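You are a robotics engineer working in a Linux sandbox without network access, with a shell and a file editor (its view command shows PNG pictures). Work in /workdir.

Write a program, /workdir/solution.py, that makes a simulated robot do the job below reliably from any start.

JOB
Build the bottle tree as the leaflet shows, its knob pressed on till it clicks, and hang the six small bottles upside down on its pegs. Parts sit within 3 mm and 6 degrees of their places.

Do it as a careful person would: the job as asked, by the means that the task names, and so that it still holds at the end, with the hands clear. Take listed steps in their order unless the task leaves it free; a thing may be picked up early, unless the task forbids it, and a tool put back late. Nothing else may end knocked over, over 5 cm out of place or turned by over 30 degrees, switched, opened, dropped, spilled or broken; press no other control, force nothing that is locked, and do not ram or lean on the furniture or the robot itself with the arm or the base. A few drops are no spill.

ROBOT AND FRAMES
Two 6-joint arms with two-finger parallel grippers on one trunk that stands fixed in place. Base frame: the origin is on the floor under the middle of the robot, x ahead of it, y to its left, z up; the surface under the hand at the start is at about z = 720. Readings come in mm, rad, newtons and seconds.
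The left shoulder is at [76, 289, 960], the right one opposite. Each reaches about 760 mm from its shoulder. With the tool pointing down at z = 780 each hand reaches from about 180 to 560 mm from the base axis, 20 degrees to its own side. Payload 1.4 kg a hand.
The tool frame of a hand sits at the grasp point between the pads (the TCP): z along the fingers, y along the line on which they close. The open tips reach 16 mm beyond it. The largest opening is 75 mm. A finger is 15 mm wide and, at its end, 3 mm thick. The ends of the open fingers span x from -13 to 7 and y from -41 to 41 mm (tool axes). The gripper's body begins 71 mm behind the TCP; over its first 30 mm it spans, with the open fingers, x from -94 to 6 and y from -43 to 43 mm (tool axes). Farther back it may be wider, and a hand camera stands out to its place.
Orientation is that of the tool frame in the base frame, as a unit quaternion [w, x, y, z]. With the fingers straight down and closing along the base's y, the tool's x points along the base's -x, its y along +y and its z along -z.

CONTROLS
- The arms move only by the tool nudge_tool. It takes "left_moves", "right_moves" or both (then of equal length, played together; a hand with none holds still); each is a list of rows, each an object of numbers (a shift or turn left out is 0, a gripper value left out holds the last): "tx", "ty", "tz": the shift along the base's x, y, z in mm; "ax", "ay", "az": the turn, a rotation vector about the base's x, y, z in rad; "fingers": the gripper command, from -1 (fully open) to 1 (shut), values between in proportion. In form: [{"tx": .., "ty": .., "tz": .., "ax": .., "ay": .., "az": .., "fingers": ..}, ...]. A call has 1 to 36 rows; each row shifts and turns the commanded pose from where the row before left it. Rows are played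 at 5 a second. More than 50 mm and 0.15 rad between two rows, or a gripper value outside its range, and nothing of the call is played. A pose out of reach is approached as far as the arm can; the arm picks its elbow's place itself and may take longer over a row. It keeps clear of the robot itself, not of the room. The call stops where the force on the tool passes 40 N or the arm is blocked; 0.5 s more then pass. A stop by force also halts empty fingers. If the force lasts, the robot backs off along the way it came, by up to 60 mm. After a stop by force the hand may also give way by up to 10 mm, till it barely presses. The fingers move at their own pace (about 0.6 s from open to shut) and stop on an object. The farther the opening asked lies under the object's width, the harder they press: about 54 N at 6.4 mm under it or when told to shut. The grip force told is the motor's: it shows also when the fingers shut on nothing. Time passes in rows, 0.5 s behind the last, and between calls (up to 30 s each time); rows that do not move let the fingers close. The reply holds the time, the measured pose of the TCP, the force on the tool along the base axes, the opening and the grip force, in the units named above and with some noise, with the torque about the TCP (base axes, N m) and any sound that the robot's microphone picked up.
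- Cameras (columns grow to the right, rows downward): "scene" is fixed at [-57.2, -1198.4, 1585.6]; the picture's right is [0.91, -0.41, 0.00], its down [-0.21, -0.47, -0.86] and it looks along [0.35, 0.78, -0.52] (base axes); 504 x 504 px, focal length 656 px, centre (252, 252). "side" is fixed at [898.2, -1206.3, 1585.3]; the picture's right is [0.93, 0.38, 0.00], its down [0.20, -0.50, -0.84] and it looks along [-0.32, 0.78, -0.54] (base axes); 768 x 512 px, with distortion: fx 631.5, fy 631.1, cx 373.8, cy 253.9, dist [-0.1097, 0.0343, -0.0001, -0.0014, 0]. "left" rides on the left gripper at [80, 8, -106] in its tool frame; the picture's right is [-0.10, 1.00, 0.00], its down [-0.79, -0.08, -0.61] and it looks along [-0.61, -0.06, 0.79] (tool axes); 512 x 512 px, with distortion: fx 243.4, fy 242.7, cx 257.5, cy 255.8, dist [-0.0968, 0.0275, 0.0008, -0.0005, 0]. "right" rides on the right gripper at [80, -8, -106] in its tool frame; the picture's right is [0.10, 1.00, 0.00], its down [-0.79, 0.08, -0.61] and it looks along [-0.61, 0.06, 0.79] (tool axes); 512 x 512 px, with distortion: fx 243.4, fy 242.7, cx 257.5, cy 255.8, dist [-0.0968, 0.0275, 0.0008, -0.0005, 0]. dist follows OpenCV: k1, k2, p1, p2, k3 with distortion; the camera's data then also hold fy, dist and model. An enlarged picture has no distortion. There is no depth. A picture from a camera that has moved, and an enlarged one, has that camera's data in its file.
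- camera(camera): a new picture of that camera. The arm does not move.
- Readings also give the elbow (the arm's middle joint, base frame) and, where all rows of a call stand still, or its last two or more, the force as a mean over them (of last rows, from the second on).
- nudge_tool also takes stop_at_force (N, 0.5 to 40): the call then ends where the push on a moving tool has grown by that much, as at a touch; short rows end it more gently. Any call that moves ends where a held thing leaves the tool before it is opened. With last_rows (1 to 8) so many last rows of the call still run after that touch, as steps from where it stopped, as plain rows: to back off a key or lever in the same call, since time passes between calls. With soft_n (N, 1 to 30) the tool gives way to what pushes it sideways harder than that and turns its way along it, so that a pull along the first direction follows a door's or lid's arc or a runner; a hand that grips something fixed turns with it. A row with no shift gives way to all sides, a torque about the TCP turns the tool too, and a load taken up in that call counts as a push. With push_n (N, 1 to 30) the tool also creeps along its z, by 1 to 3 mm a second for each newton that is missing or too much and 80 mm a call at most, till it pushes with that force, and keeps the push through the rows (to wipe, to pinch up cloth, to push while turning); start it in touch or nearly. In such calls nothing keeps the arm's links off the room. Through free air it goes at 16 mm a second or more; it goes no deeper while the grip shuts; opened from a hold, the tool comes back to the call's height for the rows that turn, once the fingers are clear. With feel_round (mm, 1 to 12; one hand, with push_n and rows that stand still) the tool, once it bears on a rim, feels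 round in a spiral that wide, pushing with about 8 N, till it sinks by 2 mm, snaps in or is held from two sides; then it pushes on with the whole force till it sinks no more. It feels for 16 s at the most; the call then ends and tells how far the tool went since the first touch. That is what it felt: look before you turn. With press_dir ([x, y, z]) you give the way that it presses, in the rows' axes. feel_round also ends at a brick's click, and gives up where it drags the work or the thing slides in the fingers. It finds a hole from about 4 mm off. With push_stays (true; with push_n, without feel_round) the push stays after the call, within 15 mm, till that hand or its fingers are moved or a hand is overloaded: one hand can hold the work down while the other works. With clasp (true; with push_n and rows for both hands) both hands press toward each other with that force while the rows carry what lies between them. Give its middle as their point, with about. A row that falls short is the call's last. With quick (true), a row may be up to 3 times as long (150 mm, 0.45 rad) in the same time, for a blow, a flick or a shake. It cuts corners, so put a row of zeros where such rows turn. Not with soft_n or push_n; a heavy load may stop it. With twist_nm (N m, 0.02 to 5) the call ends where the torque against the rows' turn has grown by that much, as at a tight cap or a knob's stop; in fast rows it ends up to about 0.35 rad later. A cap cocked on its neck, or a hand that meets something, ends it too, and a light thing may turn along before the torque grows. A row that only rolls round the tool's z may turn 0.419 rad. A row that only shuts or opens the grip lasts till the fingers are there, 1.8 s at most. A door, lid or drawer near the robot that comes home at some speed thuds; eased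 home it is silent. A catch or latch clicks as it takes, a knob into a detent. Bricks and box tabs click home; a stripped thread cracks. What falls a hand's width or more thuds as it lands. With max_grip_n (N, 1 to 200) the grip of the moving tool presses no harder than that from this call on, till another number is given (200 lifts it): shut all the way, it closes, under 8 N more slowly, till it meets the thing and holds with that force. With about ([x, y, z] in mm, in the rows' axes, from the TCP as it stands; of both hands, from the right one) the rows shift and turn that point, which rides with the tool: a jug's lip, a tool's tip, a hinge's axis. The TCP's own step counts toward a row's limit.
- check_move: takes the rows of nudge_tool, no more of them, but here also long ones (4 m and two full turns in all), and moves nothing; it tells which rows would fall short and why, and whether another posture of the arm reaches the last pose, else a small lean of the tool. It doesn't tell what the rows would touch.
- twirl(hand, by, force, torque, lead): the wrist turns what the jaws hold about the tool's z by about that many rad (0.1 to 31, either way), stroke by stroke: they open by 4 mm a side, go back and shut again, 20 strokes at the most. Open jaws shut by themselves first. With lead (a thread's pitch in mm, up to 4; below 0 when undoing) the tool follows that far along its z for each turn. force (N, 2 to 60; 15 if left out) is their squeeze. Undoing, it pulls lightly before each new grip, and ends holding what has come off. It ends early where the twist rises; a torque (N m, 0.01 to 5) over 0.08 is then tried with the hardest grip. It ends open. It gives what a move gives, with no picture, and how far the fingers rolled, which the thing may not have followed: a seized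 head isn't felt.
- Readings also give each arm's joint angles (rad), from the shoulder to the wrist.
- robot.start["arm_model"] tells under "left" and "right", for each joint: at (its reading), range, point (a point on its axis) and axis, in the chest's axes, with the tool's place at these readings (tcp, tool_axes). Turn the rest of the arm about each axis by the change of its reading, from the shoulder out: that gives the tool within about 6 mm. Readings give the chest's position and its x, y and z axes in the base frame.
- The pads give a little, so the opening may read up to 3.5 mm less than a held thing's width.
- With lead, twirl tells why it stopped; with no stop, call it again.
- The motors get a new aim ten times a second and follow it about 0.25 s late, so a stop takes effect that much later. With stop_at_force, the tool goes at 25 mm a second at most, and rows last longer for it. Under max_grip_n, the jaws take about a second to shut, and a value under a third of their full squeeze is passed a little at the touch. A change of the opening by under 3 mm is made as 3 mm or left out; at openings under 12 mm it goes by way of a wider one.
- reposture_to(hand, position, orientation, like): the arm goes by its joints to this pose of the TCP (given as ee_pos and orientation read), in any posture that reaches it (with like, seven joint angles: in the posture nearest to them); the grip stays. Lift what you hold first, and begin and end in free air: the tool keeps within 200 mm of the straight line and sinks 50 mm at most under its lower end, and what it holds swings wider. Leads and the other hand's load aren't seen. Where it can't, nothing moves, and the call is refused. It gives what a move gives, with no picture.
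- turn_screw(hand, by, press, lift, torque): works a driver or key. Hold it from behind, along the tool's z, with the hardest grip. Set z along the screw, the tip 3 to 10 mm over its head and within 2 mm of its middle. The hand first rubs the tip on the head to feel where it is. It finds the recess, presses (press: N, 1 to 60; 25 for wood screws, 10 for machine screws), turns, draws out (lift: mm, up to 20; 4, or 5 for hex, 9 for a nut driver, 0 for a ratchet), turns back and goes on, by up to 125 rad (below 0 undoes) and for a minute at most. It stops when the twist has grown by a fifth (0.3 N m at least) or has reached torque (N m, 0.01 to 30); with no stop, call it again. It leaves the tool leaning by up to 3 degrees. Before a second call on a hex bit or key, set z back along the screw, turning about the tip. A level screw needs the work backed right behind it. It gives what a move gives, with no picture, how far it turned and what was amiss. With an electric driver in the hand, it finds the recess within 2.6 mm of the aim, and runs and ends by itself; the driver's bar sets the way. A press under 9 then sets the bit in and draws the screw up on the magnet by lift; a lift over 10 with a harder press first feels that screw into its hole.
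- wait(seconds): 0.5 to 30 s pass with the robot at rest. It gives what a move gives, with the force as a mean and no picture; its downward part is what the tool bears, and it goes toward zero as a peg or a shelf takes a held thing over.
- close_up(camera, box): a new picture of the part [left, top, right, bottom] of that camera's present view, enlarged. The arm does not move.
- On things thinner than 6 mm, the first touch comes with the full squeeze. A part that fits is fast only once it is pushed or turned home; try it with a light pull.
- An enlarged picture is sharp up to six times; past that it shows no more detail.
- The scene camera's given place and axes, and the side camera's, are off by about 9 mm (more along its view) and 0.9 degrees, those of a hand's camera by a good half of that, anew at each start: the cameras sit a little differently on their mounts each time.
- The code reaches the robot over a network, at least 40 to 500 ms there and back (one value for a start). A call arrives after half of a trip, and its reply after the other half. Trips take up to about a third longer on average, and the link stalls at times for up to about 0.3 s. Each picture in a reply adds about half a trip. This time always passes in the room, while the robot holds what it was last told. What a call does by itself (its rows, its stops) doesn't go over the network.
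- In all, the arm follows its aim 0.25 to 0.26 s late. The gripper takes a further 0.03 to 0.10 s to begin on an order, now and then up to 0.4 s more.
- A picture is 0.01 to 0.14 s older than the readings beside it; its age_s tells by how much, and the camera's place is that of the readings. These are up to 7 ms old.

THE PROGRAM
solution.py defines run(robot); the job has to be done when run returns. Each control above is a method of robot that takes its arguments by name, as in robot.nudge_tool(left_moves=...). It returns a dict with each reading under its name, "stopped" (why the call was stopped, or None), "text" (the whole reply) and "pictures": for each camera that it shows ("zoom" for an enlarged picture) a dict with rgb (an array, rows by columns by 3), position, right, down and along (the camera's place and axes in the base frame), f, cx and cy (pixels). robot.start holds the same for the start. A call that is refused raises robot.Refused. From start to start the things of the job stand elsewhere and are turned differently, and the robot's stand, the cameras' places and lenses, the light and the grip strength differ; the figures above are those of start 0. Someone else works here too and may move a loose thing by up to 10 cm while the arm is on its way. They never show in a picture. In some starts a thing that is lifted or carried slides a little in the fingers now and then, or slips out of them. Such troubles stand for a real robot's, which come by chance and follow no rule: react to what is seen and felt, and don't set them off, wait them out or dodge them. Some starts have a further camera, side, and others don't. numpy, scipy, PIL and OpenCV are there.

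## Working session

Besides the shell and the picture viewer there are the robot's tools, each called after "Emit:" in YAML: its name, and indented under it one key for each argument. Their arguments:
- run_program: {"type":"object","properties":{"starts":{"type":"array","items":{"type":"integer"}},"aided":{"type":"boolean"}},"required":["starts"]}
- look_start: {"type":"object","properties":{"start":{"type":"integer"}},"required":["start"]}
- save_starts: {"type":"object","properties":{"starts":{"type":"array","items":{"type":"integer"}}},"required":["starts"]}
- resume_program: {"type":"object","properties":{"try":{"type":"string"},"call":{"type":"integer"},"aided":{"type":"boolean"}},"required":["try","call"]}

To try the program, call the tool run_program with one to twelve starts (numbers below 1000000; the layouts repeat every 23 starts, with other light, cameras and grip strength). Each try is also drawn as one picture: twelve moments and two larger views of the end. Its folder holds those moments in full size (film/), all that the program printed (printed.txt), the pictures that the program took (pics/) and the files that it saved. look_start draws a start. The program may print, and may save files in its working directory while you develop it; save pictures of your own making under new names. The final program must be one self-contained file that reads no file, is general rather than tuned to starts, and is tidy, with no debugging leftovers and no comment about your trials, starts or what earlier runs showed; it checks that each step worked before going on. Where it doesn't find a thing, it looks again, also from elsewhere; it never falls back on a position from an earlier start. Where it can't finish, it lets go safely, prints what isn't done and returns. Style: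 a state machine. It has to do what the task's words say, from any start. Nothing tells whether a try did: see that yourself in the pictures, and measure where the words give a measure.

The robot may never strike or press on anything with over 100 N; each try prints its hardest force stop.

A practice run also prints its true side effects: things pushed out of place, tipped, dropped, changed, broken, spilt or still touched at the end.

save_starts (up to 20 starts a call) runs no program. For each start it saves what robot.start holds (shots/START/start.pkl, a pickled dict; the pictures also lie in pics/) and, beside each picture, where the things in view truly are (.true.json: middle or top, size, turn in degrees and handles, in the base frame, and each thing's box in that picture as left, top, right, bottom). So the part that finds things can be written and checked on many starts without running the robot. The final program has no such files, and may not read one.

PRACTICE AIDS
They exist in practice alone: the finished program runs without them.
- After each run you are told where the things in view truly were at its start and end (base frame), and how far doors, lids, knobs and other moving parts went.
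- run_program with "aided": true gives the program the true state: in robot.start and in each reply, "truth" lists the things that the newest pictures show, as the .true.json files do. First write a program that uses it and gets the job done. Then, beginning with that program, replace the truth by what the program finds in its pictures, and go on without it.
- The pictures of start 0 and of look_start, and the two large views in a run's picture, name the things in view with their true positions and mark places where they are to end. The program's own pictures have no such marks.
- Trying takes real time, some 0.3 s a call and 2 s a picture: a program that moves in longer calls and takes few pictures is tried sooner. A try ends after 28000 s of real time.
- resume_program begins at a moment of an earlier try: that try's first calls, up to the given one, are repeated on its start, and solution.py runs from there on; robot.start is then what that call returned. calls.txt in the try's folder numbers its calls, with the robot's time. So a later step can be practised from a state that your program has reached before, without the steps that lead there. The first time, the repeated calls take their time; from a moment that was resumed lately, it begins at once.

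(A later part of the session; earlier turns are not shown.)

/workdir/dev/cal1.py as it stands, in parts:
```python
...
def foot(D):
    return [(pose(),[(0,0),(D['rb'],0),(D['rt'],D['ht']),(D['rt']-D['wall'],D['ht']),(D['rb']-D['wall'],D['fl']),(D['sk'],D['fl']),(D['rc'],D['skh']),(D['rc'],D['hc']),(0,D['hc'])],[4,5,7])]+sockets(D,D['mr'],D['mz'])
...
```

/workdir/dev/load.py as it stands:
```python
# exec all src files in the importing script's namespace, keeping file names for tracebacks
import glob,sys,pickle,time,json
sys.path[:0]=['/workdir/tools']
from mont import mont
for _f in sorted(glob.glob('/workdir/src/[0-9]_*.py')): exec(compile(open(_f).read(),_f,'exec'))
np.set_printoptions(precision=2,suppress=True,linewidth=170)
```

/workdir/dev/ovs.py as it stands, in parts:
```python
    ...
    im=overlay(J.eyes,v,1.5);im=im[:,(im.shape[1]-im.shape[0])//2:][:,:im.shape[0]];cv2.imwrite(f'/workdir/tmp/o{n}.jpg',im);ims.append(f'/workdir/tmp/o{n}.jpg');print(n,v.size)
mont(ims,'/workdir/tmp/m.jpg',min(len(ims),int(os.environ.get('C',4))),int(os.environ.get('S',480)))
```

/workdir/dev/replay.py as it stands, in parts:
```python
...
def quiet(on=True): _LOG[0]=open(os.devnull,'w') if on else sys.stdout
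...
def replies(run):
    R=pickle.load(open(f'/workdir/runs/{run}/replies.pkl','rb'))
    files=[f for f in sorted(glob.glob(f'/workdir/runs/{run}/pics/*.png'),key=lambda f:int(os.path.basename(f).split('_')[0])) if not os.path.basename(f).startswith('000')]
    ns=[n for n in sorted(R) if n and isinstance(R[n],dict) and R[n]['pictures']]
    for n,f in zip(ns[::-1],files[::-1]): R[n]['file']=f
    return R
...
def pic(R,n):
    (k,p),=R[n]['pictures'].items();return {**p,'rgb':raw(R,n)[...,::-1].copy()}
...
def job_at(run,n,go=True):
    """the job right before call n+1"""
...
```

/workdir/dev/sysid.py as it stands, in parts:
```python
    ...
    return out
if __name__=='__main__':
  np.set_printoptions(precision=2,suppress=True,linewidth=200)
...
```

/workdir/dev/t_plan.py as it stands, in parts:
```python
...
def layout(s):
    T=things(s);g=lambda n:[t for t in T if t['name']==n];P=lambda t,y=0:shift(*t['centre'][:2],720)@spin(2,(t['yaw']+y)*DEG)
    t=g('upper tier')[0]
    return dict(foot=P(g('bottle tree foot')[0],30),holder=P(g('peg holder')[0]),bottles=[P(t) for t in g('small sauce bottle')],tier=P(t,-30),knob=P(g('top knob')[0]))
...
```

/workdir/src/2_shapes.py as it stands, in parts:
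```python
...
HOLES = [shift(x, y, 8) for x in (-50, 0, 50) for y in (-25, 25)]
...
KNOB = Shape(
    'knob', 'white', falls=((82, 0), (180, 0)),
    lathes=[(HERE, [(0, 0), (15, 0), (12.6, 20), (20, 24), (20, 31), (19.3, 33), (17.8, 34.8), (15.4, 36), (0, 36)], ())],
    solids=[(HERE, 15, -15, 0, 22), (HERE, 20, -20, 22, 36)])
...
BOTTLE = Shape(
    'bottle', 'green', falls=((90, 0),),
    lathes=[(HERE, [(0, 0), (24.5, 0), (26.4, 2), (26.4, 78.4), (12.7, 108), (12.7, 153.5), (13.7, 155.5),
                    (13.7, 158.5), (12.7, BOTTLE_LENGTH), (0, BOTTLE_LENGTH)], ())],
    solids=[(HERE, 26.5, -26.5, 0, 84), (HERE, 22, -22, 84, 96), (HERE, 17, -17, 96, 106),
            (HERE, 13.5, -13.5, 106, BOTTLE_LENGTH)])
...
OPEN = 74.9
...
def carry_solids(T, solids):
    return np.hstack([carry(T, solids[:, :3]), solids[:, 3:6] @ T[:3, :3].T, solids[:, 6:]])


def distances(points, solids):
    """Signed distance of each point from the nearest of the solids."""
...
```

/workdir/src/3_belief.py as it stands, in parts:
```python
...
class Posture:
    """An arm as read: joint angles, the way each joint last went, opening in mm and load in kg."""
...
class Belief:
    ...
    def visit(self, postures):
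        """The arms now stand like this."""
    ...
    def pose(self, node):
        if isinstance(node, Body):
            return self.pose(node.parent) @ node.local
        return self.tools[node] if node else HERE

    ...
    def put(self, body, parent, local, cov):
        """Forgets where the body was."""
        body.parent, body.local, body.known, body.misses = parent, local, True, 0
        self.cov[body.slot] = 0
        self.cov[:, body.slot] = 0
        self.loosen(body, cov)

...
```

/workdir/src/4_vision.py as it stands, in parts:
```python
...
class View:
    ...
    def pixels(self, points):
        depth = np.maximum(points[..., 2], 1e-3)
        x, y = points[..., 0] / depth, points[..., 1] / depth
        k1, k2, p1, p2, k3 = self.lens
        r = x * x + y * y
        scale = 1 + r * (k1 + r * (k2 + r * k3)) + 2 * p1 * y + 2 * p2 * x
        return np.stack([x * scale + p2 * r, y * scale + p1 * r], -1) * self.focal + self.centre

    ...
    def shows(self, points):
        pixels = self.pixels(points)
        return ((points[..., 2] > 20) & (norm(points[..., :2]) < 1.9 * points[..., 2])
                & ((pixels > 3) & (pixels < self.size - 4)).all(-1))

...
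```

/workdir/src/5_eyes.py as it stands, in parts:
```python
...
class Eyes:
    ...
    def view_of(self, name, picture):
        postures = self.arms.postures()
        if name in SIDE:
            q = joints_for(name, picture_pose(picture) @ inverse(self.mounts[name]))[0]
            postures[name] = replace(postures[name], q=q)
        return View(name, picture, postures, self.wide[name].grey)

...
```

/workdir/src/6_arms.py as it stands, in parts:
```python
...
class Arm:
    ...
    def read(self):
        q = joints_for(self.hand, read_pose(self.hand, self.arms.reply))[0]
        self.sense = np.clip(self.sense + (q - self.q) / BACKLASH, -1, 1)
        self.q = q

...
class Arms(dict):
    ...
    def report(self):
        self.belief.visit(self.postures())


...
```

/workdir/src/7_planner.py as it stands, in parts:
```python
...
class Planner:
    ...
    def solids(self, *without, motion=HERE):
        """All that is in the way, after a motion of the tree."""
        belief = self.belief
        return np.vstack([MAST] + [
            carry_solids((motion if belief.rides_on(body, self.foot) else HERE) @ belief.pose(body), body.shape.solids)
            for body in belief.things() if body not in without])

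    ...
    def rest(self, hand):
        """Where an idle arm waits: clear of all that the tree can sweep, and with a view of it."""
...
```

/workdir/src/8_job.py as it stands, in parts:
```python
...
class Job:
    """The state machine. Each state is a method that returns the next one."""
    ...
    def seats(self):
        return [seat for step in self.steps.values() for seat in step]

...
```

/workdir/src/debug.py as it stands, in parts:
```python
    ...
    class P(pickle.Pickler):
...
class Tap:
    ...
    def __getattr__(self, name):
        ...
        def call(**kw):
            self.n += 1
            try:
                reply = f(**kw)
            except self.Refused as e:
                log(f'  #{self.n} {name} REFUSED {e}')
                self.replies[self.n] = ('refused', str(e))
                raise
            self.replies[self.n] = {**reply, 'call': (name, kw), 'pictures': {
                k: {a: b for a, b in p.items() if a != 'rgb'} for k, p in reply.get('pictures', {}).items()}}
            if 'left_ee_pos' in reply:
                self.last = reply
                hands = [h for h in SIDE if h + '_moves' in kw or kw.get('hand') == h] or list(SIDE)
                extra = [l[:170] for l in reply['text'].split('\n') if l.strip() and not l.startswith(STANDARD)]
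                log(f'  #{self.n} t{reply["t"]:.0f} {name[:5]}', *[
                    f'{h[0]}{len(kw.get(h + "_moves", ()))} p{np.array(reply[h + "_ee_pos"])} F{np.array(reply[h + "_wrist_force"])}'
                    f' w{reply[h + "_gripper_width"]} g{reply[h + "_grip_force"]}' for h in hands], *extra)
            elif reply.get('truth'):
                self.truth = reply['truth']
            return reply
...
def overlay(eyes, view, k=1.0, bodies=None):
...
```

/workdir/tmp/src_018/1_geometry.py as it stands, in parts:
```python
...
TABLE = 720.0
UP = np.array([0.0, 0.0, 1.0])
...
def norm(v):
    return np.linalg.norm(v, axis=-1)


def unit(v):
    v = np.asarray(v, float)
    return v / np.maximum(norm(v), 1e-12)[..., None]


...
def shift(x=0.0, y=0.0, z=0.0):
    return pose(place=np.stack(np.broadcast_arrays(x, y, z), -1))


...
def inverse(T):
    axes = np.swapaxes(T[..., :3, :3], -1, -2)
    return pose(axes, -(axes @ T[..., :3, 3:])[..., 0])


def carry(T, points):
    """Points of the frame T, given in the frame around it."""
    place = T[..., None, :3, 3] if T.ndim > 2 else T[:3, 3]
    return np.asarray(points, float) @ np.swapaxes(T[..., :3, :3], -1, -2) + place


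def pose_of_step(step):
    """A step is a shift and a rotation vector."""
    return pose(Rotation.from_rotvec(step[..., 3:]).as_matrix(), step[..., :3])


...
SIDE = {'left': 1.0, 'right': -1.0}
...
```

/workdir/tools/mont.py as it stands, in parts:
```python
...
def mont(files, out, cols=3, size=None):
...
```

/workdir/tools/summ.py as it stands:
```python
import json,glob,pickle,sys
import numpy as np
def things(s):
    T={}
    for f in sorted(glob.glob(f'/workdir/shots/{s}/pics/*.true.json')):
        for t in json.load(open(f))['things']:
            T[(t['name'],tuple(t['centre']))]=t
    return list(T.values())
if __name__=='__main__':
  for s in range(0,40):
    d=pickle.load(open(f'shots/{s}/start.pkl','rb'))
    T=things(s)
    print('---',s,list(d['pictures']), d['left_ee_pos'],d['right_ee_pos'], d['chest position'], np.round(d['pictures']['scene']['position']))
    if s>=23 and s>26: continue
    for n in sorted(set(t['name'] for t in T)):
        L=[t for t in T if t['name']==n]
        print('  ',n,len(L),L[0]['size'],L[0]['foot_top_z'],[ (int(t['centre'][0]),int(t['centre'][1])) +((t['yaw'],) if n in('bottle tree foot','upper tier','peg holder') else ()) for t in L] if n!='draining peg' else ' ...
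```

Emit:
run_program:
  starts: [121,126,128,117]

```text
start 121: the program ran to its end; ended at 950 s after 658 calls; force stops 0; side effects: none; picture: runs/019_start121/film.png
truly, at the start (base frame, mm): bottle tree foot middle [501.0, 58.0, 785.0], turned 87.0 degrees; upper tier middle [581.0, 341.0, 768.0], turned -8.0 degrees; draining peg middle [399.0, 347.0, 785.0], turned -71.0 degrees; small sauce bottle middle [497.0, -144.0, 800.0], turned -127.0 degrees; draining peg middle [447.0, 363.0, 785.0], turned -71.0 degrees; small sauce bottle middle [510.0, -298.0, 800.0], turned -24.0 degrees; draining peg middle [415.0, 300.0, 785.0], turned -71.0 degrees; small sauce bottle middle [691.0, -73.0, 800.0], turned 151.0 degrees; draining peg middle [463.0, 316.0, 785.0], turned -71.0 degrees; small sauce bottle middle [522.0, -405.0, 800.0], turned 79.0 degrees; draining peg middle [431.0, 252.0, 785.0], turned -71.0 degrees; small sauce bottle middle [420.0, -413.0, 800.0], turned -111.0 degrees; draining peg middle [479.0, 268.0, 785.0], turned -71.0 degrees; small sauce bottle middle [684.0, -288.0, 800.0], turned 50.0 degrees; top knob middle [494.0, 512.0, 738.0], turned -105.0 degrees; peg holder middle [439.0, 308.0, 740.0], turned -71.0 degrees
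truly, at the end (base frame, mm): bottle tree foot middle [479.0, 41.0, 785.0], turned -18.0 degrees; upper tier middle [487.0, 33.0, 878.0], turned -138.0 degrees; small sauce bottle middle [581.0, 63.0, 853.0], turned 134.0 degrees; small sauce bottle middle [378.0, 20.0, 955.0], turned 105.0 degrees; small sauce bottle middle [449.0, -58.0, 853.0], turned 109.0 degrees; small sauce bottle middle [549.0, -35.0, 956.0], turned -147.0 degrees; small sauce bottle middle [512.0, 138.0, 957.0], turned 84.0 degrees; small sauce bottle middle [410.0, 118.0, 853.0], turned 40.0 degrees; top knob middle [480.0, 41.0, 933.0], turned 87.0 degrees; peg holder middle [441.0, 308.0, 740.0], turned -72.0 degrees
The bottle tree is built and the six bottles hang on it.
calls 658 t 949 cpu 88 {'survey': 1, 'turn': 5, 'fetch': 14, 'enter': 14, 'regrip': 0, 'put_down': 0, 'check': 14} []

start 126: the program ran to its end; ended at 1052 s after 707 calls; force stops 0; side effects: none; picture: runs/019_start126/film.png
truly, at the start (base frame, mm): bottle tree foot middle [598.0, -88.0, 785.0], turned 86.0 degrees; upper tier middle [674.0, 160.0, 768.0], turned -140.0 degrees; draining peg middle [468.0, 215.0, 785.0], turned -78.0 degrees; small sauce bottle middle [420.0, -286.0, 800.0], turned 172.0 degrees; draining peg middle [517.0, 226.0, 785.0], turned -78.0 degrees; small sauce bottle middle [393.0, -96.0, 800.0], turned 107.0 degrees; draining peg middle [478.0, 167.0, 785.0], turned -78.0 degrees; small sauce bottle middle [500.0, -311.0, 800.0], turned 55.0 degrees; draining peg middle [527.0, 177.0, 785.0], turned -78.0 degrees; small sauce bottle middle [441.0, -502.0, 800.0], turned 121.0 degrees; draining peg middle [488.0, 118.0, 785.0], turned -78.0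 degrees; small sauce bottle middle [699.0, -285.0, 800.0], turned 53.0 degrees; draining peg middle [537.0, 128.0, 785.0], turned -78.0 degrees; small sauce bottle middle [632.0, -408.0, 800.0], turned -172.0 degrees; top knob middle [638.0, 279.0, 738.0], turned -157.0 degrees; peg holder middle [503.0, 172.0, 740.0], turned -78.0 degrees
truly, at the end (base frame, mm): bottle tree foot middle [507.0, -88.0, 785.0], turned -23.0 degrees; upper tier middle [496.0, -89.0, 878.0], turned 98.0 degrees; small sauce bottle middle [404.0, -102.0, 955.0], turned -106.0 degrees; small sauce bottle middle [609.0, -75.0, 853.0], turned -27.0 degrees; small sauce bottle middle [444.0, -5.0, 853.0], turned -60.0 degrees; small sauce bottle middle [545.0, 7.0, 956.0], turned 125.0 degrees; small sauce bottle middle [466.0, -183.0, 853.0], turned 56.0 degrees; small sauce bottle middle [571.0, -168.0, 956.0], turned -145.0 degrees; top knob middle [506.0, -87.0, 933.0], turned 31.0 degrees; peg holder middle [502.0, 170.0, 740.0], turned -78.0 degrees
The bottle tree is built and the six bottles hang on it.
calls 707 t 1050 cpu 103 {'survey': 2, 'turn': 6, 'fetch': 17, 'enter': 14, 'regrip': 0, 'put_down': 1, 'check': 14} ['the left arm stopped: stopped in row 8 (left han', 'the right arm did not get where it was sent']

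start 128: the program ran to its end; ended at 405 s after 174 calls; force stops 0; side effects: none; picture: runs/019_start128/film.png
truly, at the start (base frame, mm): bottle tree foot middle [485.0, -162.0, 785.0], turned -171.0 degrees; upper tier middle [617.0, 98.0, 768.0], turned -162.0 degrees; draining peg middle [418.0, 191.0, 785.0], turned -100.0 degrees; small sauce bottle middle [408.0, -378.0, 800.0], turned 136.0 degrees; draining peg middle [468.0, 182.0, 785.0], turned -100.0 degrees; small sauce bottle middle [358.0, -493.0, 800.0], turned -159.0 degrees; draining peg middle [410.0, 141.0, 785.0], turned -100.0 degrees; small sauce bottle middle [604.0, -602.0, 800.0], turned 40.0 degrees; draining peg middle [459.0, 133.0, 785.0], turned -100.0 degrees; small sauce bottle middle [499.0, -430.0, 800.0], turned 41.0 degrees; draining peg middle [401.0, 92.0, 785.0], turned -100.0 degrees; small sauce bottle middle [710.0, -217.0, 800.0], turned -147.0 degrees; draining peg middle [450.0, 84.0, 785.0], turned -100.0 degrees; small sauce bottle middle [822.0, -227.0, 800.0], turned 79.0 degrees; top knob middle [616.0, 330.0, 738.0], turned 44.0 degrees; peg holder middle [434.0, 137.0, 740.0], turned -100.0 degrees
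truly, at the end (base frame, mm): bottle tree foot middle [485.0, -162.0, 785.0], turned -171.0 degrees; upper tier middle [486.0, -4.0, 759.0], turned 172.0 degrees; draining peg middle [418.0, 191.0, 785.0], turned -100.0 degrees; small sauce bottle middle [408.0, -378.0, 800.0], turned 136.0 degrees; draining peg middle [468.0, 182.0, 785.0], turned -100.0 degrees; small sauce bottle middle [358.0, -493.0, 800.0], turned -159.0 degrees; draining peg middle [410.0, 141.0, 785.0], turned -100.0 degrees; small sauce bottle middle [604.0, -602.0, 800.0], turned 40.0 degrees; draining peg middle [459.0, 133.0, 785.0], turned -100.0 degrees; small sauce bottle middle [543.0, -463.0, 800.0], turned 44.0 degrees; draining peg middle [401.0, 92.0, 785.0], turned -100.0 degrees; small sauce bottle middle [354.0, 296.0, 800.0], turned -86.0 degrees; draining peg middle [450.0, 84.0, 785.0], turned -100.0 degrees; small sauce bottle middle [822.0, -227.0, 800.0], turned 79.0 degrees; top knob middle [616.0, 330.0, 738.0], turned 44.0 degrees; peg holder middle [434.0, 137.0, 740.0], turned -100.0 degrees
Not done: the upper tier, the knob, the lower pegs, the upper pegs, the lower bottles, the upper bottles; the upper tier is not to be seen.
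calls 174 t 405 cpu 213 {'survey': 4, 'turn': 0, 'fetch': 5, 'enter': 0, 'regrip': 0, 'put_down': 3, 'check': 0} ['the right arm stopped: stopped in row 8 (right h', 'the left arm stopped: stopped in row 8 (left han', 'the upper tier is not to be seen', 'the upper tier is not to be seen']

start 117: the program ran to its end; ended at 1005 s after 683 calls; force stops 0; side effects: none; picture: runs/019_start117/film.png
truly, at the start (base frame, mm): bottle tree foot middle [586.0, -46.0, 785.0], turned 168.0 degrees; upper tier middle [365.0, -33.0, 768.0], turned 102.0 degrees; draining peg middle [472.0, 308.0, 785.0], turned -103.0 degrees; small sauce bottle middle [484.0, -313.0, 800.0], turned 109.0 degrees; draining peg middle [521.0, 297.0, 785.0], turned -103.0 degrees; small sauce bottle middle [456.0, -589.0, 800.0], turned 156.0 degrees; draining peg middle [460.0, 260.0, 785.0], turned -103.0 degrees; small sauce bottle middle [685.0, -328.0, 800.0], turned 96.0 degrees; draining peg middle [509.0, 248.0, 785.0], turned -103.0 degrees; small sauce bottle middle [624.0, -432.0, 800.0], turned 141.0 degrees; draining peg middle [449.0, 211.0, 785.0], turned -103.0 degrees; small sauce bottle middle [493.0, -415.0, 800.0], turned -84.0 degrees; draining peg middle [497.0, 199.0, 785.0], turned -103.0 degrees; small sauce bottle middle [365.0, -470.0, 800.0], turned -11.0 degrees; top knob middle [665.0, 277.0, 738.0], turned -75.0 degrees; peg holder middle [485.0, 254.0, 740.0], turned -103.0 degrees
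truly, at the end (base frame, mm): bottle tree foot middle [520.0, -15.0, 785.0], turned -120.0 degrees; upper tier middle [510.0, -21.0, 878.0], turned 120.0 degrees; small sauce bottle middle [610.0, 36.0, 853.0], turned -38.0 degrees; small sauce bottle middle [430.0, -65.0, 956.0], turned -22.0 degrees; small sauce bottle middle [520.0, -119.0, 853.0], turned 27.0 degrees; small sauce bottle middle [430.0, 36.0, 853.0], turned 4.0 degrees; small sauce bottle middle [521.0, 88.0, 955.0], turned -10.0 degrees; small sauce bottle middle [609.0, -67.0, 956.0], turned -111.0 degrees; top knob middle [520.0, -15.0, 933.0], turned 1.0 degrees; peg holder middle [484.0, 254.0, 740.0], turned -103.0 degrees
The bottle tree is built and the six bottles hang on it.
calls 683 t 1004 cpu 87 {'survey': 1, 'turn': 6, 'fetch': 14, 'enter': 14, 'regrip': 0, 'put_down': 0, 'check': 14} []
```

```bash
cd /workdir; cp -r src tmp/src_019; grep -n -h "SETBACK" runs/019_start12[68]/log.txt | cut -c1-260; echo; grep -n "^==\|SETBACK\|find\|confirm" runs/019_start128/log.txt | cut -c1-110 | head -90
```

```text
30:  !! SETBACK the left arm stopped: stopped in row 8 (left hand): the held thing left the tool; the commanded pose is now the measured one
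123:  !! SETBACK the right arm did not get where it was sent
35:  !! SETBACK the right arm stopped: stopped in row 8 (right hand): the held thing left the tool; the commanded pose is now the measured one
133:  !! SETBACK the left arm stopped: stopped in row 8 (left hand): the held thing left the tool; the commanded pose is now the measured one
169:  !! SETBACK the upper tier is not to be seen
194:  !! SETBACK the upper tier is not to be seen

1:== begin @0 t0 cpu0 
8:== survey @10 t13 cpu0 
9:  find foot0 True [ 489.8 -144.5  720. ] yaw -19 up 1.00
10:  find hold0 True [433.2 142.5 720. ] yaw 81 up 1.00
11:  find tier0 True [613.5 116.4 720. ] yaw 50 up 1.00
12:  find bott0 True [ 716.3 -205.7  720. ] yaw 0 up 1.00
13:  find bott1 True [ 828.7 -214.   720. ] yaw -0 up 1.00
14:  find bott2 True [ 416.9 -372.5  719.9] yaw 0 up 1.00
15:  find bott3 True [ 508.7 -423.7  719.9] yaw 0 up 1.00
16:  find bott4 True [ 368.1 -489.7  720. ] yaw -0 up 1.00
17:  find bott5 True [ 615.9 -596.9  719.9] yaw -0 up 1.00
18:  find knob0 True [615.2 337.9 720.1] yaw 0 up 1.00
19:== choose @14 t13 cpu14 
21:== gather @15 t13 cpu14 
22:== fetch @15 t13 cpu14 right bott0
35:  !! SETBACK the right arm stopped: stopped in row 8 (right hand): the held thing left the tool; the comman
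36:== recover @26 t46 cpu15 
38:== choose @27 t46 cpu15 
40:== survey @28 t46 cpu15 
41:  confirm foot0 True
42:  confirm hold0 True
43:  confirm tier0 True
44:  find bott0 True [ 728.5 -210.6  719.9] yaw 0 up 1.00
45:  confirm bott1 True
46:  confirm bott2 True
47:  confirm bott3 True
48:  confirm bott4 True
49:  confirm bott5 True
50:  confirm knob0 True
51:== choose @32 t46 cpu18 
53:== gather @33 t46 cpu19 
54:== fetch @33 t46 cpu19 right bott0
64:== choose @41 t63 cpu19 
65:== put_down @41 t63 cpu19 
73:== choose @48 t77 cpu21 
75:== gather @49 t77 cpu21 
76:== fetch @49 t77 cpu21 right bott3
86:== choose @57 t92 cpu21 
87:== put_down @57 t92 cpu21 
95:== choose @64 t101 cpu22 
97:== gather @65 t101 cpu22 
98:== fetch @65 t101 cpu22 right bott3
108:== choose @73 t112 cpu23 
109:== put_down @73 t112 cpu23 
117:== choose @80 t122 cpu23 
119:== fetch @81 t122 cpu23 left tier0
130:== choose @90 t138 cpu24 
131:== approach @90 t138 cpu24 left tier0
133:  !! SETBACK the left arm stopped: stopped in row 8 (left hand): the held thing left the tool; the command
134:== recover @91 t140 cpu24 
137:== choose @92 t141 cpu24 
139:== survey @93 t141 cpu24 
140:  confirm foot0 True
141:  confirm hold0 True
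142:  find tier0 False [61.6  0.1 60. ] yaw 76 up -0.65
143:  confirm bott0 True
144:  confirm bott1 True
145:  confirm bott2 True
146:  confirm bott3 True
147:  confirm bott4 True
148:  confirm bott5 True
149:  confirm knob0 True
152:  find tier0 False [61.6  0.1 60. ] yaw 76 up -0.65
155:  find tier0 False [61.6  0.1 60. ] yaw 76 up -0.65
158:  find tier0 False [61.6  0.1 60. ] yaw 76 up -0.65
160:  find tier0 False [61.6  0.1 60. ] yaw 76 up -0.65
163:  find tier0 False [61.6  0.1 60. ] yaw 76 up -0.65
166:  find tier0 False [61.6  0.1 60. ] yaw 76 up -0.65
167:== choose @131 t255 cpu120 
169:  !! SETBACK the upper tier is not to be seen
170:== recover @132 t255 cpu120 
171:== choose @132 t255 cpu120 
173:== survey @133 t255 cpu121 
174:  find tier0 False [61.6  0.1 60. ] yaw 76 up -0.65
177:  find tier0 False [61.6  0.1 60. ] yaw 76 up -0.65
180:  find tier0 False [61.6  0.1 60. ] yaw 76 up -0.65
183:  find tier0 False [61.6  0.1 60. ] yaw 76 up -0.65
185:  find tier0 False [61.6  0.1 60. ] yaw 76 up -0.65
188:  find tier0 False [61.6  0.1 60. ] yaw 76 up -0.65
191:  find tier0 False [61.6  0.1 60. ] yaw 76 up -0.65
192:== choose @171 t382 cpu213 
194:  !! SETBACK the upper tier is not to be seen
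195:== give_up @172 t382 cpu213 
```

View /workdir/runs/019_start128/film.png

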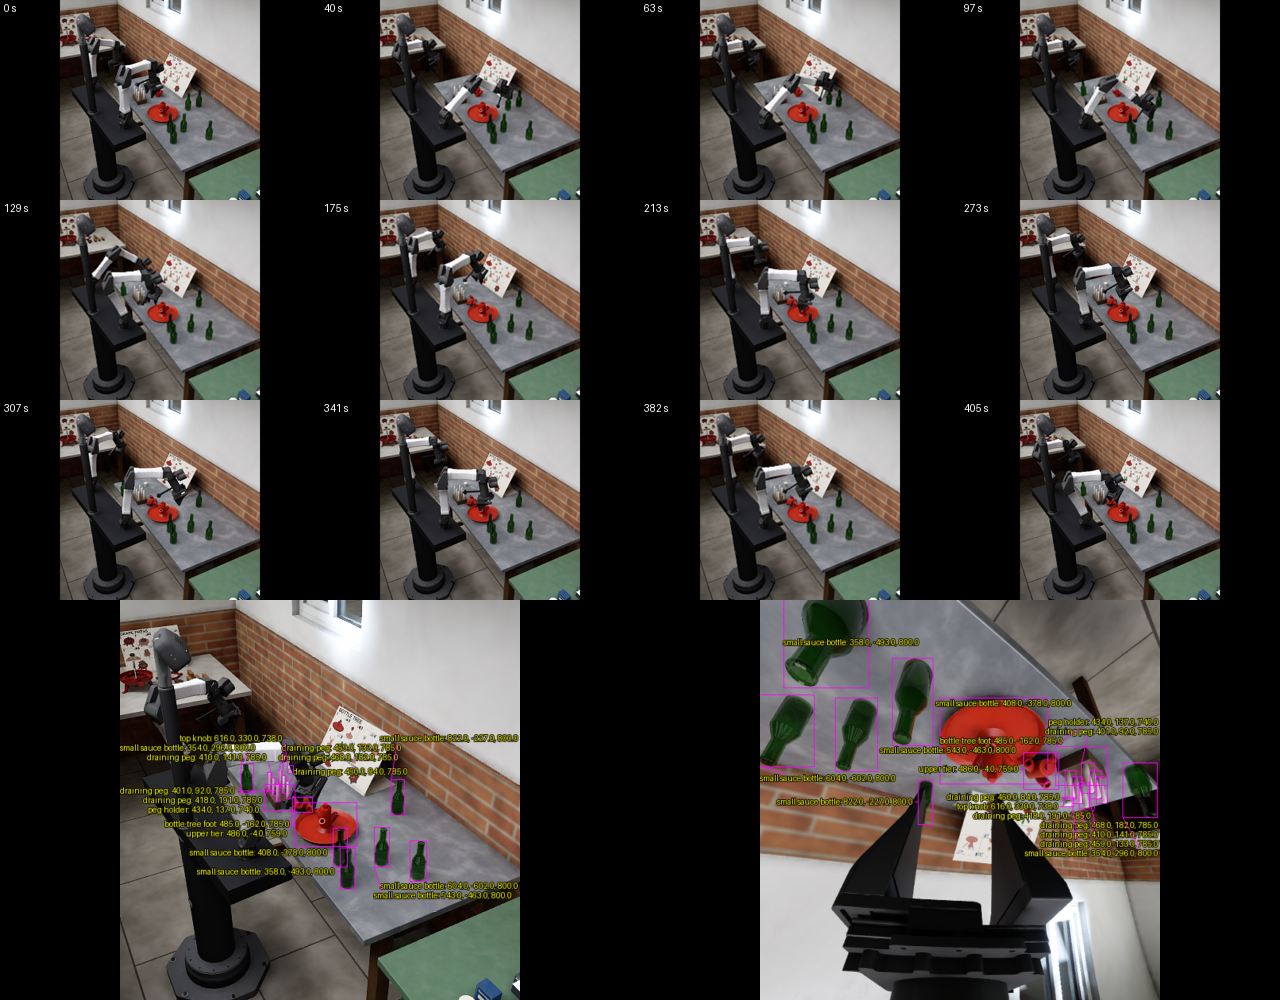

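```bash
cd /workdir; sed -n '22,37p;119,136p' runs/019_start128/log.txt | sed -E 's/ (bott|peg|hold|knob)[1-9]:q[0-9.sd]+//g; s/ +/ /g' | cut -c1-200; echo; sed -n '19,45p;108,128p' runs/019_start126/log.txt | sed -E 's/ (peg|hold|knob)[0-9]:q[0-9.sd]+//g; s/ +/ /g' | cut -c1-200; ls runs/019_start128/pics | sed -n '38,70p' | tr '\n' ' '
```

```text
== fetch @15 t13 cpu14 right bott0
 #16 t31 nudge l9 p[ 301.9 332.5 1014.2] F[3.9 0. 2.4] w75.0 g0.0
 #17 t34 nudge r13 p[ 646.4 -233.5 838.4] F[-7.1 -0.5 0.9] w52.1 g0.1
 #18 look right f243 bott0:q0.88s21d3
 #19 t37 nudge r8 p[ 713.9 -214.5 829.1] F[-10.7 -2.1 1.7] w52.1 g0.1
 #20 look right f266 bott0:q0.86s11
 #21 t38 nudge r2 p[ 713. -217.2 828.5] F[ 6. 1.5 -2.9] w52.1 g0.0
 #22 t40 nudge r2 p[ 712.9 -214.6 830.1] F[ 0.5 0.1 -2.4] w52.1 g0.1
 #23 t41 nudge r2 p[ 713.7 -215.4 832.7] F[ 5. 0.6 -3.3] w52.1 g0.2
 #24 t42 nudge r2 p[ 718.1 -213.4 839.1] F[-4.5 -0.7 1. ] w52.1 g0.1
 trim [ 7.5 0.8 2.5 -0.3 1. 0.5] -> [-2.1 0.1 1.6 -0.2 -0.5 0.3]
 #25 t43 nudge r1 p[ 719. -213.1 840.2] F[-7. -0.8 0.9] w24.1 g58.0
 #26 t46 nudge r8 p[ 728. -214.1 919.4] F[-0.5 0.4 -0.6] w0.0 g43.3 stopped in row 8 (right hand): the held thing left the tool; the commanded pose is now the measured one
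 !! SETBACK the right arm stopped: stopped in row 8 (right hand): the held thing left the tool; the commanded pose is now the measured one
== recover @26 t46 cpu15 
 #27 t46 repos r0 p[ 729.6 -214.1 921.2] F[3.8 0.6 0.1] w0.0 g42.7
== fetch @81 t122 cpu23 left tier0
 #82 t125 nudge r10 p[ 284.1 -326.6 1003.8] F[ 0.7 -0.4 -2. ] w52.1 g0.2
 #83 t129 nudge l13 p[581. 160.3 844.7] F[-8.5 1.1 0.4] w63.0 g0.1
 #84 look left f243 foot0:q0.78 hold0:q0.92 tier0:q0.88d4 peg0:q0.85s11
 #85 t132 nudge l8 p[612.4 108.8 805.3] F[-8.9 3.4 1.6] w63.0 g0.0
 #86 look left f408 tier0:q0.84s22
 #87 t133 nudge l2 p[616. 105.2 813.6] F[-4.9 1.2 0.4] w63.0 g0.1
 #88 t134 nudge l2 p[613.9 103.5 810. ] F[-6.8 1. 1.1] w63.0 g0.0
 trim [ 3.9 1.2 -2.3 -0.1 1.6 -0.4] -> [-2.4 0.5 -1.2 0.7 0.3 -0.3]
 #89 t136 nudge l1 p[613. 103.5 808.2] F[-6.2 1.2 1.4] w46.6 g57.5
 #90 t138 nudge l7 p[609.6 105.1 854.5] F[-0.2 -0.2 -6.2] w46.6 g58.2
== choose @90 t138 cpu24 
== approach @90 t138 cpu24 left tier0
 #91 t140 nudge l12 p[523.7 -75.2 958.7] F[-0.4 0.3 -0.4] w0.0 g44.4 stopped in row 8 (left hand): the held thing left the tool; the commanded pose is now the measured one
 !! SETBACK the left arm stopped: stopped in row 8 (left hand): the held thing left the tool; the commanded pose is now the measured one
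== recover @91 t140 cpu24 
 #92 t141 repos l0 p[524.1 -75.1 958.9] F[-0.7 -0.3 -0.4] w0.0 g44.3
 miss [81.4 44.7 41.6 1.2 0.4 2.3] sd [1.9 1.9 1.8]

== choose @14 t14 cpu14 
 #15 look scene f584 foot0:q0.81 tier0:q0.92 bott0:q0.98 bott1:q1.00 bott2:q0.95 bott3:q0.77 bott4:q0.98 bott5:q0.94
== fetch @15 t14 cpu15 left tier0
 #16 t33 nudge r9 p[ 295.5 -327.5 1013. ] F[ 4. -0.3 2.3] w75.0 g0.0
 #17 t36 nudge l14 p[618.7 225. 832.4] F[-7. -0.4 2.4] w63.0 g0.0
 #18 look left f243 foot0:q0.77 tier0:q0.82 bott1:q0.90
 #19 t39 nudge l7 p[661.6 174.6 803.8] F[-8.2 1.2 2.3] w63.0 g0.1
 #20 look left f398 tier0:q0.86s10
 trim [ 1.5 1.2 0.5 0. 0.1 -0.3] -> [ 1.5 1.2 0.5 0. 0.1 -0.3]
 #21 t41 nudge l1 p[662.9 174.4 804.9] F[-9.2 0.6 1.9] w47.0 g56.2
 #22 t44 nudge l8 p[668.9 175.3 869. ] F[ 0.4 0.3 -0.9] w0.0 g41.3 stopped in row 8 (left hand): the held thing left the tool; the commanded pose is now the measured one
 !! SETBACK the left arm stopped: stopped in row 8 (left hand): the held thing left the tool; the commanded pose is now the measured one
== recover @22 t44 cpu15 
 #23 t45 repos l0 p[669.2 175.8 869.5] F[ 0.8 0.1 -0.9] w0.0 g41.0
 miss [256.9 75.9 -44.2 -1.8 -0.7 13.7] sd [1.5 1.9 1.7]
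== choose @23 t45 cpu15 
 #24 look scene f584 foot0:q0.83 bott0:q0.97 bott1:q1.00 bott2:q0.98 bott3:q0.79 bott4:q0.97 bott5:q0.91
== survey @24 t45 cpu16 
 confirm foot0 True
 confirm hold0 True
 find tier0 True [678.7 162.7 720. ] yaw 66 up 1.00
 confirm bott0 True
 confirm bott1 True
 confirm bott2 True
 confirm bott3 True
 confirm bott4 True
 confirm bott5 True
 #65 t105 nudge l7 p[641.1 281.6 807.5] F[ 0.2 -0.8 -4. ] w39.0 g55.9
== choose @65 t105 cpu32 
== put_down @65 t105 cpu32 
 #66 t110 nudge l18 p[358.2 58. 803.3] F[-0.5 0.4 3.6] w39.0 g55.8
 #67 look left f243 foot0:q0.86d2 bott1:q0.92s9 bott2:q0.92 bott4:q0.81s9 bott5:q0.80
 #68 t114 nudge l11 p[368.8 50. 751.3] F[-3.5 3.9 3.5] w39.0 g56.0
 #69 t115 nudge l2 p[369.1 49.9 751.7] F[-0.3 0.5 0.3] w39.0 g56.1
 #70 t116 nudge l1 p[369.1 49.9 751.7] F[-0.3 0.1 0. ] w64.0 g0.1
 #71 t118 nudge l7 p[339. 79.5 808.2] F[ 3.2 -4.4 -3.1] w64.0 g0.0
 #72 look left f243 foot0:q0.83 tier0:q0.86 bott0:q0.96 bott1:q0.94 bott2:q0.99 bott4:q0.97 bott5:q0.87
== choose @72 t118 cpu33 
 #73 look scene f584 foot0:q0.85 tier0:q0.91 bott0:q0.97 bott1:q1.00 bott2:q0.93 bott3:q0.77 bott4:q0.97 bott5:q0.94
== fetch @73 t118 cpu34 right knob0
 #74 t123 nudge l12 p[ 307.9 323.3 1023.1] F[ 0.1 -1.9 -3. ] w64.0 g0.0
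 #75 t127 nudge r16 p[326.7 3.9 777.4] F[ 0.4 -0.8 3.2] w64.0 g0.0
 !! SETBACK the right arm did not get where it was sent
== recover @75 t127 cpu34 
 #76 t128 repos r0 p[329.5 7.1 780.5] F[ 0.5 0.1 -0.6] w64.0 g0.0
== choose @76 t128 cpu34 
 #77 look scene f584 foot0:q0.86 tier0:q0.90 bott0:q0.98 bott1:q1.00 bott2:q0.86 bott3:q0.84 bott4:q0.94 bott5:q0.98
== fetch @77 t128 cpu34 right knob0
036_left.png 037_right.json 037_right.png 038_scene.json 038_scene.png 040_right.json 040_right.png 043_zoom.json 043_zoom.png 051_right.json 051_right.png 057_right.json 057_right.png 058_scene.json 058_scene.png 061_right.json 061_right.png 063_zoom.json 063_zoom.png 070_right.json 070_right.png 076_right.json 076_right.png 077_scene.json 077_scene.png 079_right.json 079_right.png 081_zoom.json 081_zoom.png 089_right.json 089_right.png 095_right.json 095_right.png 
```

```bash
cd /workdir/dev; export OMP_NUM_THREADS=1 OPENBLAS_NUM_THREADS=1; cat > crop.py <<'E'
# crop.py RUN SNAP x y z half n... : crops around a world point
from replay import *
quiet()
def views_at(J,R,ns):
    out=[]
    for n in range(1,max(ns)+1):
        if n in R and isinstance(R[n],dict) and 'left_ee_pos' in R[n] and n>J.arms.robot.n: J.arms.reply=R[n];[a.read() for a in J.arms.values()];J.arms.report()
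        if n in ns: out.append(J.eyes.view_of(R[n]['call'][1]['camera'],pic(R,n)))
    return out
def crops(J,views,p,half,bodies=None,cols=5,size=300):
    fs=[]
    for k,v in enumerate(views):
        J.belief.visit(v.postures);s=carry(inverse(J.belief.pose(J.eyes.cameras[v.camera])),p)
        if not v.shows(s): continue
        h=half*v.focal[0]/s[2];z=size/2/h
        im=overlay(J.eyes,v,z,bodies) if bodies else cv2.resize(v.rgb[...,::-1],None,fx=z,fy=z,interpolation=cv2.INTER_CUBIC)
        cv2.imwrite(f:=f'/workdir/tmp/c{k}.png',cv2.getRectSubPix(im,(size,size),tuple(float(x) for x in (v.pixels(s)+.5)*z)));fs.append(f)
    mont(fs,'/workdir/tmp/m.jpg',min(cols,len(fs)),size)
if __name__=='__main__':
    run,at=sys.argv[1],int(sys.argv[2]);J,r=job_at(run,at,False)
    ns=[n for n in map(int,sys.argv[7:]) if r.R[n]['pictures']]
    crops(J,views_at(J,r.R,ns),np.array(sys.argv[3:6],float),float(sys.argv[6]));print(ns)
E
python crop.py 019_start128 93 486 5 759 110 $(seq 94 115)
```

```text
[94, 95, 96, 97, 100, 101, 102, 103, 106, 107, 108, 109, 112, 113, 114, 115]
```

View /workdir/tmp/m.jpg

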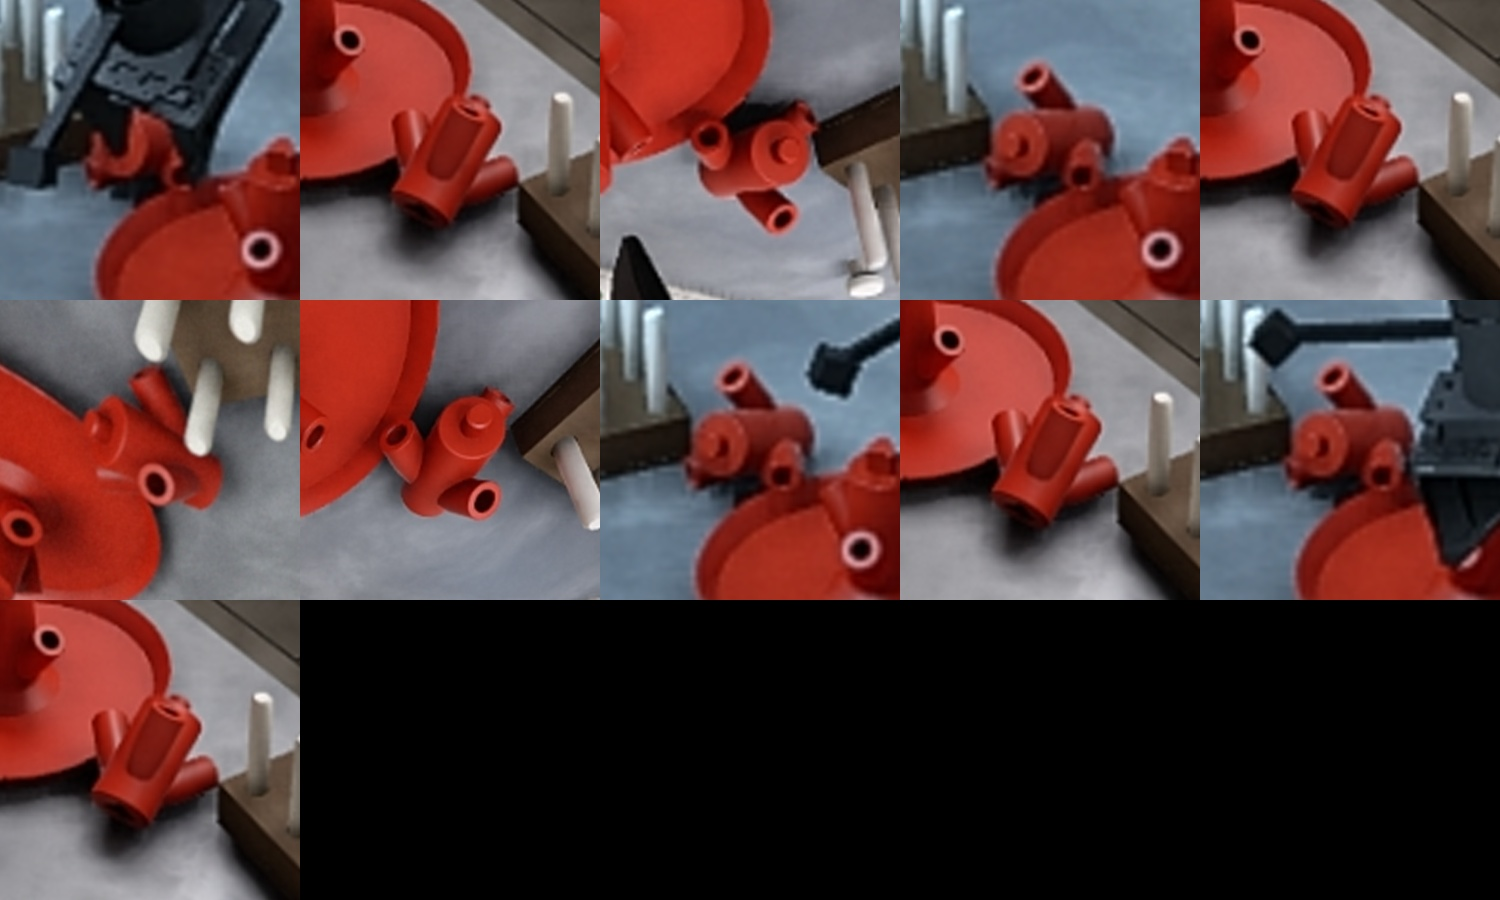

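```bash
cd /workdir
cd dev; export OMP_NUM_THREADS=1 OPENBLAS_NUM_THREADS=1; python -c "import mujoco" 2>&1 | tail -1; cat > fall.py <<'E'
# quasi-static drop: poses of fallen parts near their way to the tree
from t_plan import *
from scipy.optimize import minimize
def world(s,stage):
    J=Job(Rb);B=J.belief;L=layout(s);Z=np.eye(6)*1e-6;J.sought=[];J.gathered=9
    for n in('foot','holder','tier','knob'): B.put(getattr(J,n),None,L[n],Z)
    for b,T in zip(J.bottles,L['bottles']): B.put(b,None,T,Z)
    for b,T in zip(J.pegs,HOLES): B.put(b,J.holder,T,Z)
    order=[J.tier,J.knob,*J.pegs,*sorted(J.bottles,key=J.planner.elbow_room)]
    for st,b in zip(J.seats[:stage],order): B.put(b,st.owner,st.frame@st.kind.slump@inverse(st.kind.tip),Z);st.part=b
    J.eyes.look=lambda *a:None
    for h in SIDE: B.visit({**B.postures,h:Posture(J.planner.rest(h),np.zeros(6),OPEN)})
    return J,order[stage]
def drop(J,part,rng):
    B=J.belief;S=np.vstack([J.planner.solids(part)[1:],carry_solids(J.foot.local,np.array([[0,0,-10,0,0,1,120,0,15.]]))]);sh=part.shape
    bl=[]
    for x,y,z,*a,r,_,h in sh.solids:
        a=np.array(a);u=unit(np.cross(a,(.6,.8,0)));v=np.cross(a,u);e=min(3,r)if r>8 else r
        for t in np.linspace(e-h,h-e,int(2*h/7)+2): bl+=[(*(np.array([x,y,z])+t*a+(r-e)*(np.cos(g)*u+np.sin(g)*v)),e) for g in np.arange(0,6.28,.35 if r>8 else 7)]
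    bl=np.array(bl);com=sh.middle*UP*(.8 if sh is BOTTLE else 1.2 if sh is KNOB else 1);bl[:,:3]-=com
    goal=J.foot.local[:3,3] if sh is not BOTTLE else np.array([400,-100,0])
    p=B.pose(part)[:3,3];p=p+rng.uniform(0,.9)*(goal-p)+rng.normal(0,35,3);p[0]=max(p[0],330);p[2]=1100
    T=pose(Rotation.random(random_state=rng).as_matrix(),p)
    gap=lambda T:np.minimum(distances(P:=carry(T,bl[:,:3]),S),P[...,2]-TABLE)-bl[:,3]
    while gap(T).min()>0: T[2,3]-=max(gap(T).min(),1)
    S=S[norm(S[:,:2]-p[:2])<300] if (norm(S[:,:2]-p[:2])<300).any() else S
    k=np.array([1,1,1,.02,.02,.02]);E=lambda T:T[...,2,3]+2*(gap(T).clip(max=0)**2).sum(-1)
    for _ in range(6):
        def f(x):
            e=E(T@pose_of_step((x+np.vstack([np.zeros(6),np.eye(6)*1e-4]))*k));return e[0],(e[1:]-e[0])/1e-4
        e0=E(T);T=T@pose_of_step(k*minimize(f,np.zeros(6),jac=True,method='L-BFGS-B',bounds=[(-30,30)]*6,options=dict(maxiter=80,ftol=1e-7)).x)
        if e0-E(T)<.5: break
    return T@shift(*-com)
if __name__=='__main__':
    rng=np.random.default_rng(int(sys.argv[1]));out=[]
    for s in range(23):
        for stage in (0,0,1,int(rng.integers(2,5)),int(rng.integers(2,8)),int(rng.integers(8,14))):
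            J,part=world(s,stage);out.append((s,stage,drop(J,part,rng)))
    pickle.dump(out,open(f'/workdir/tmp/falls{sys.argv[1]}.pkl','wb'))
E
time (python fall.py 0 & python fall.py 1; wait)
```

```text
real	0m33.447s
user	0m52.325s
sys	0m13.114s
```

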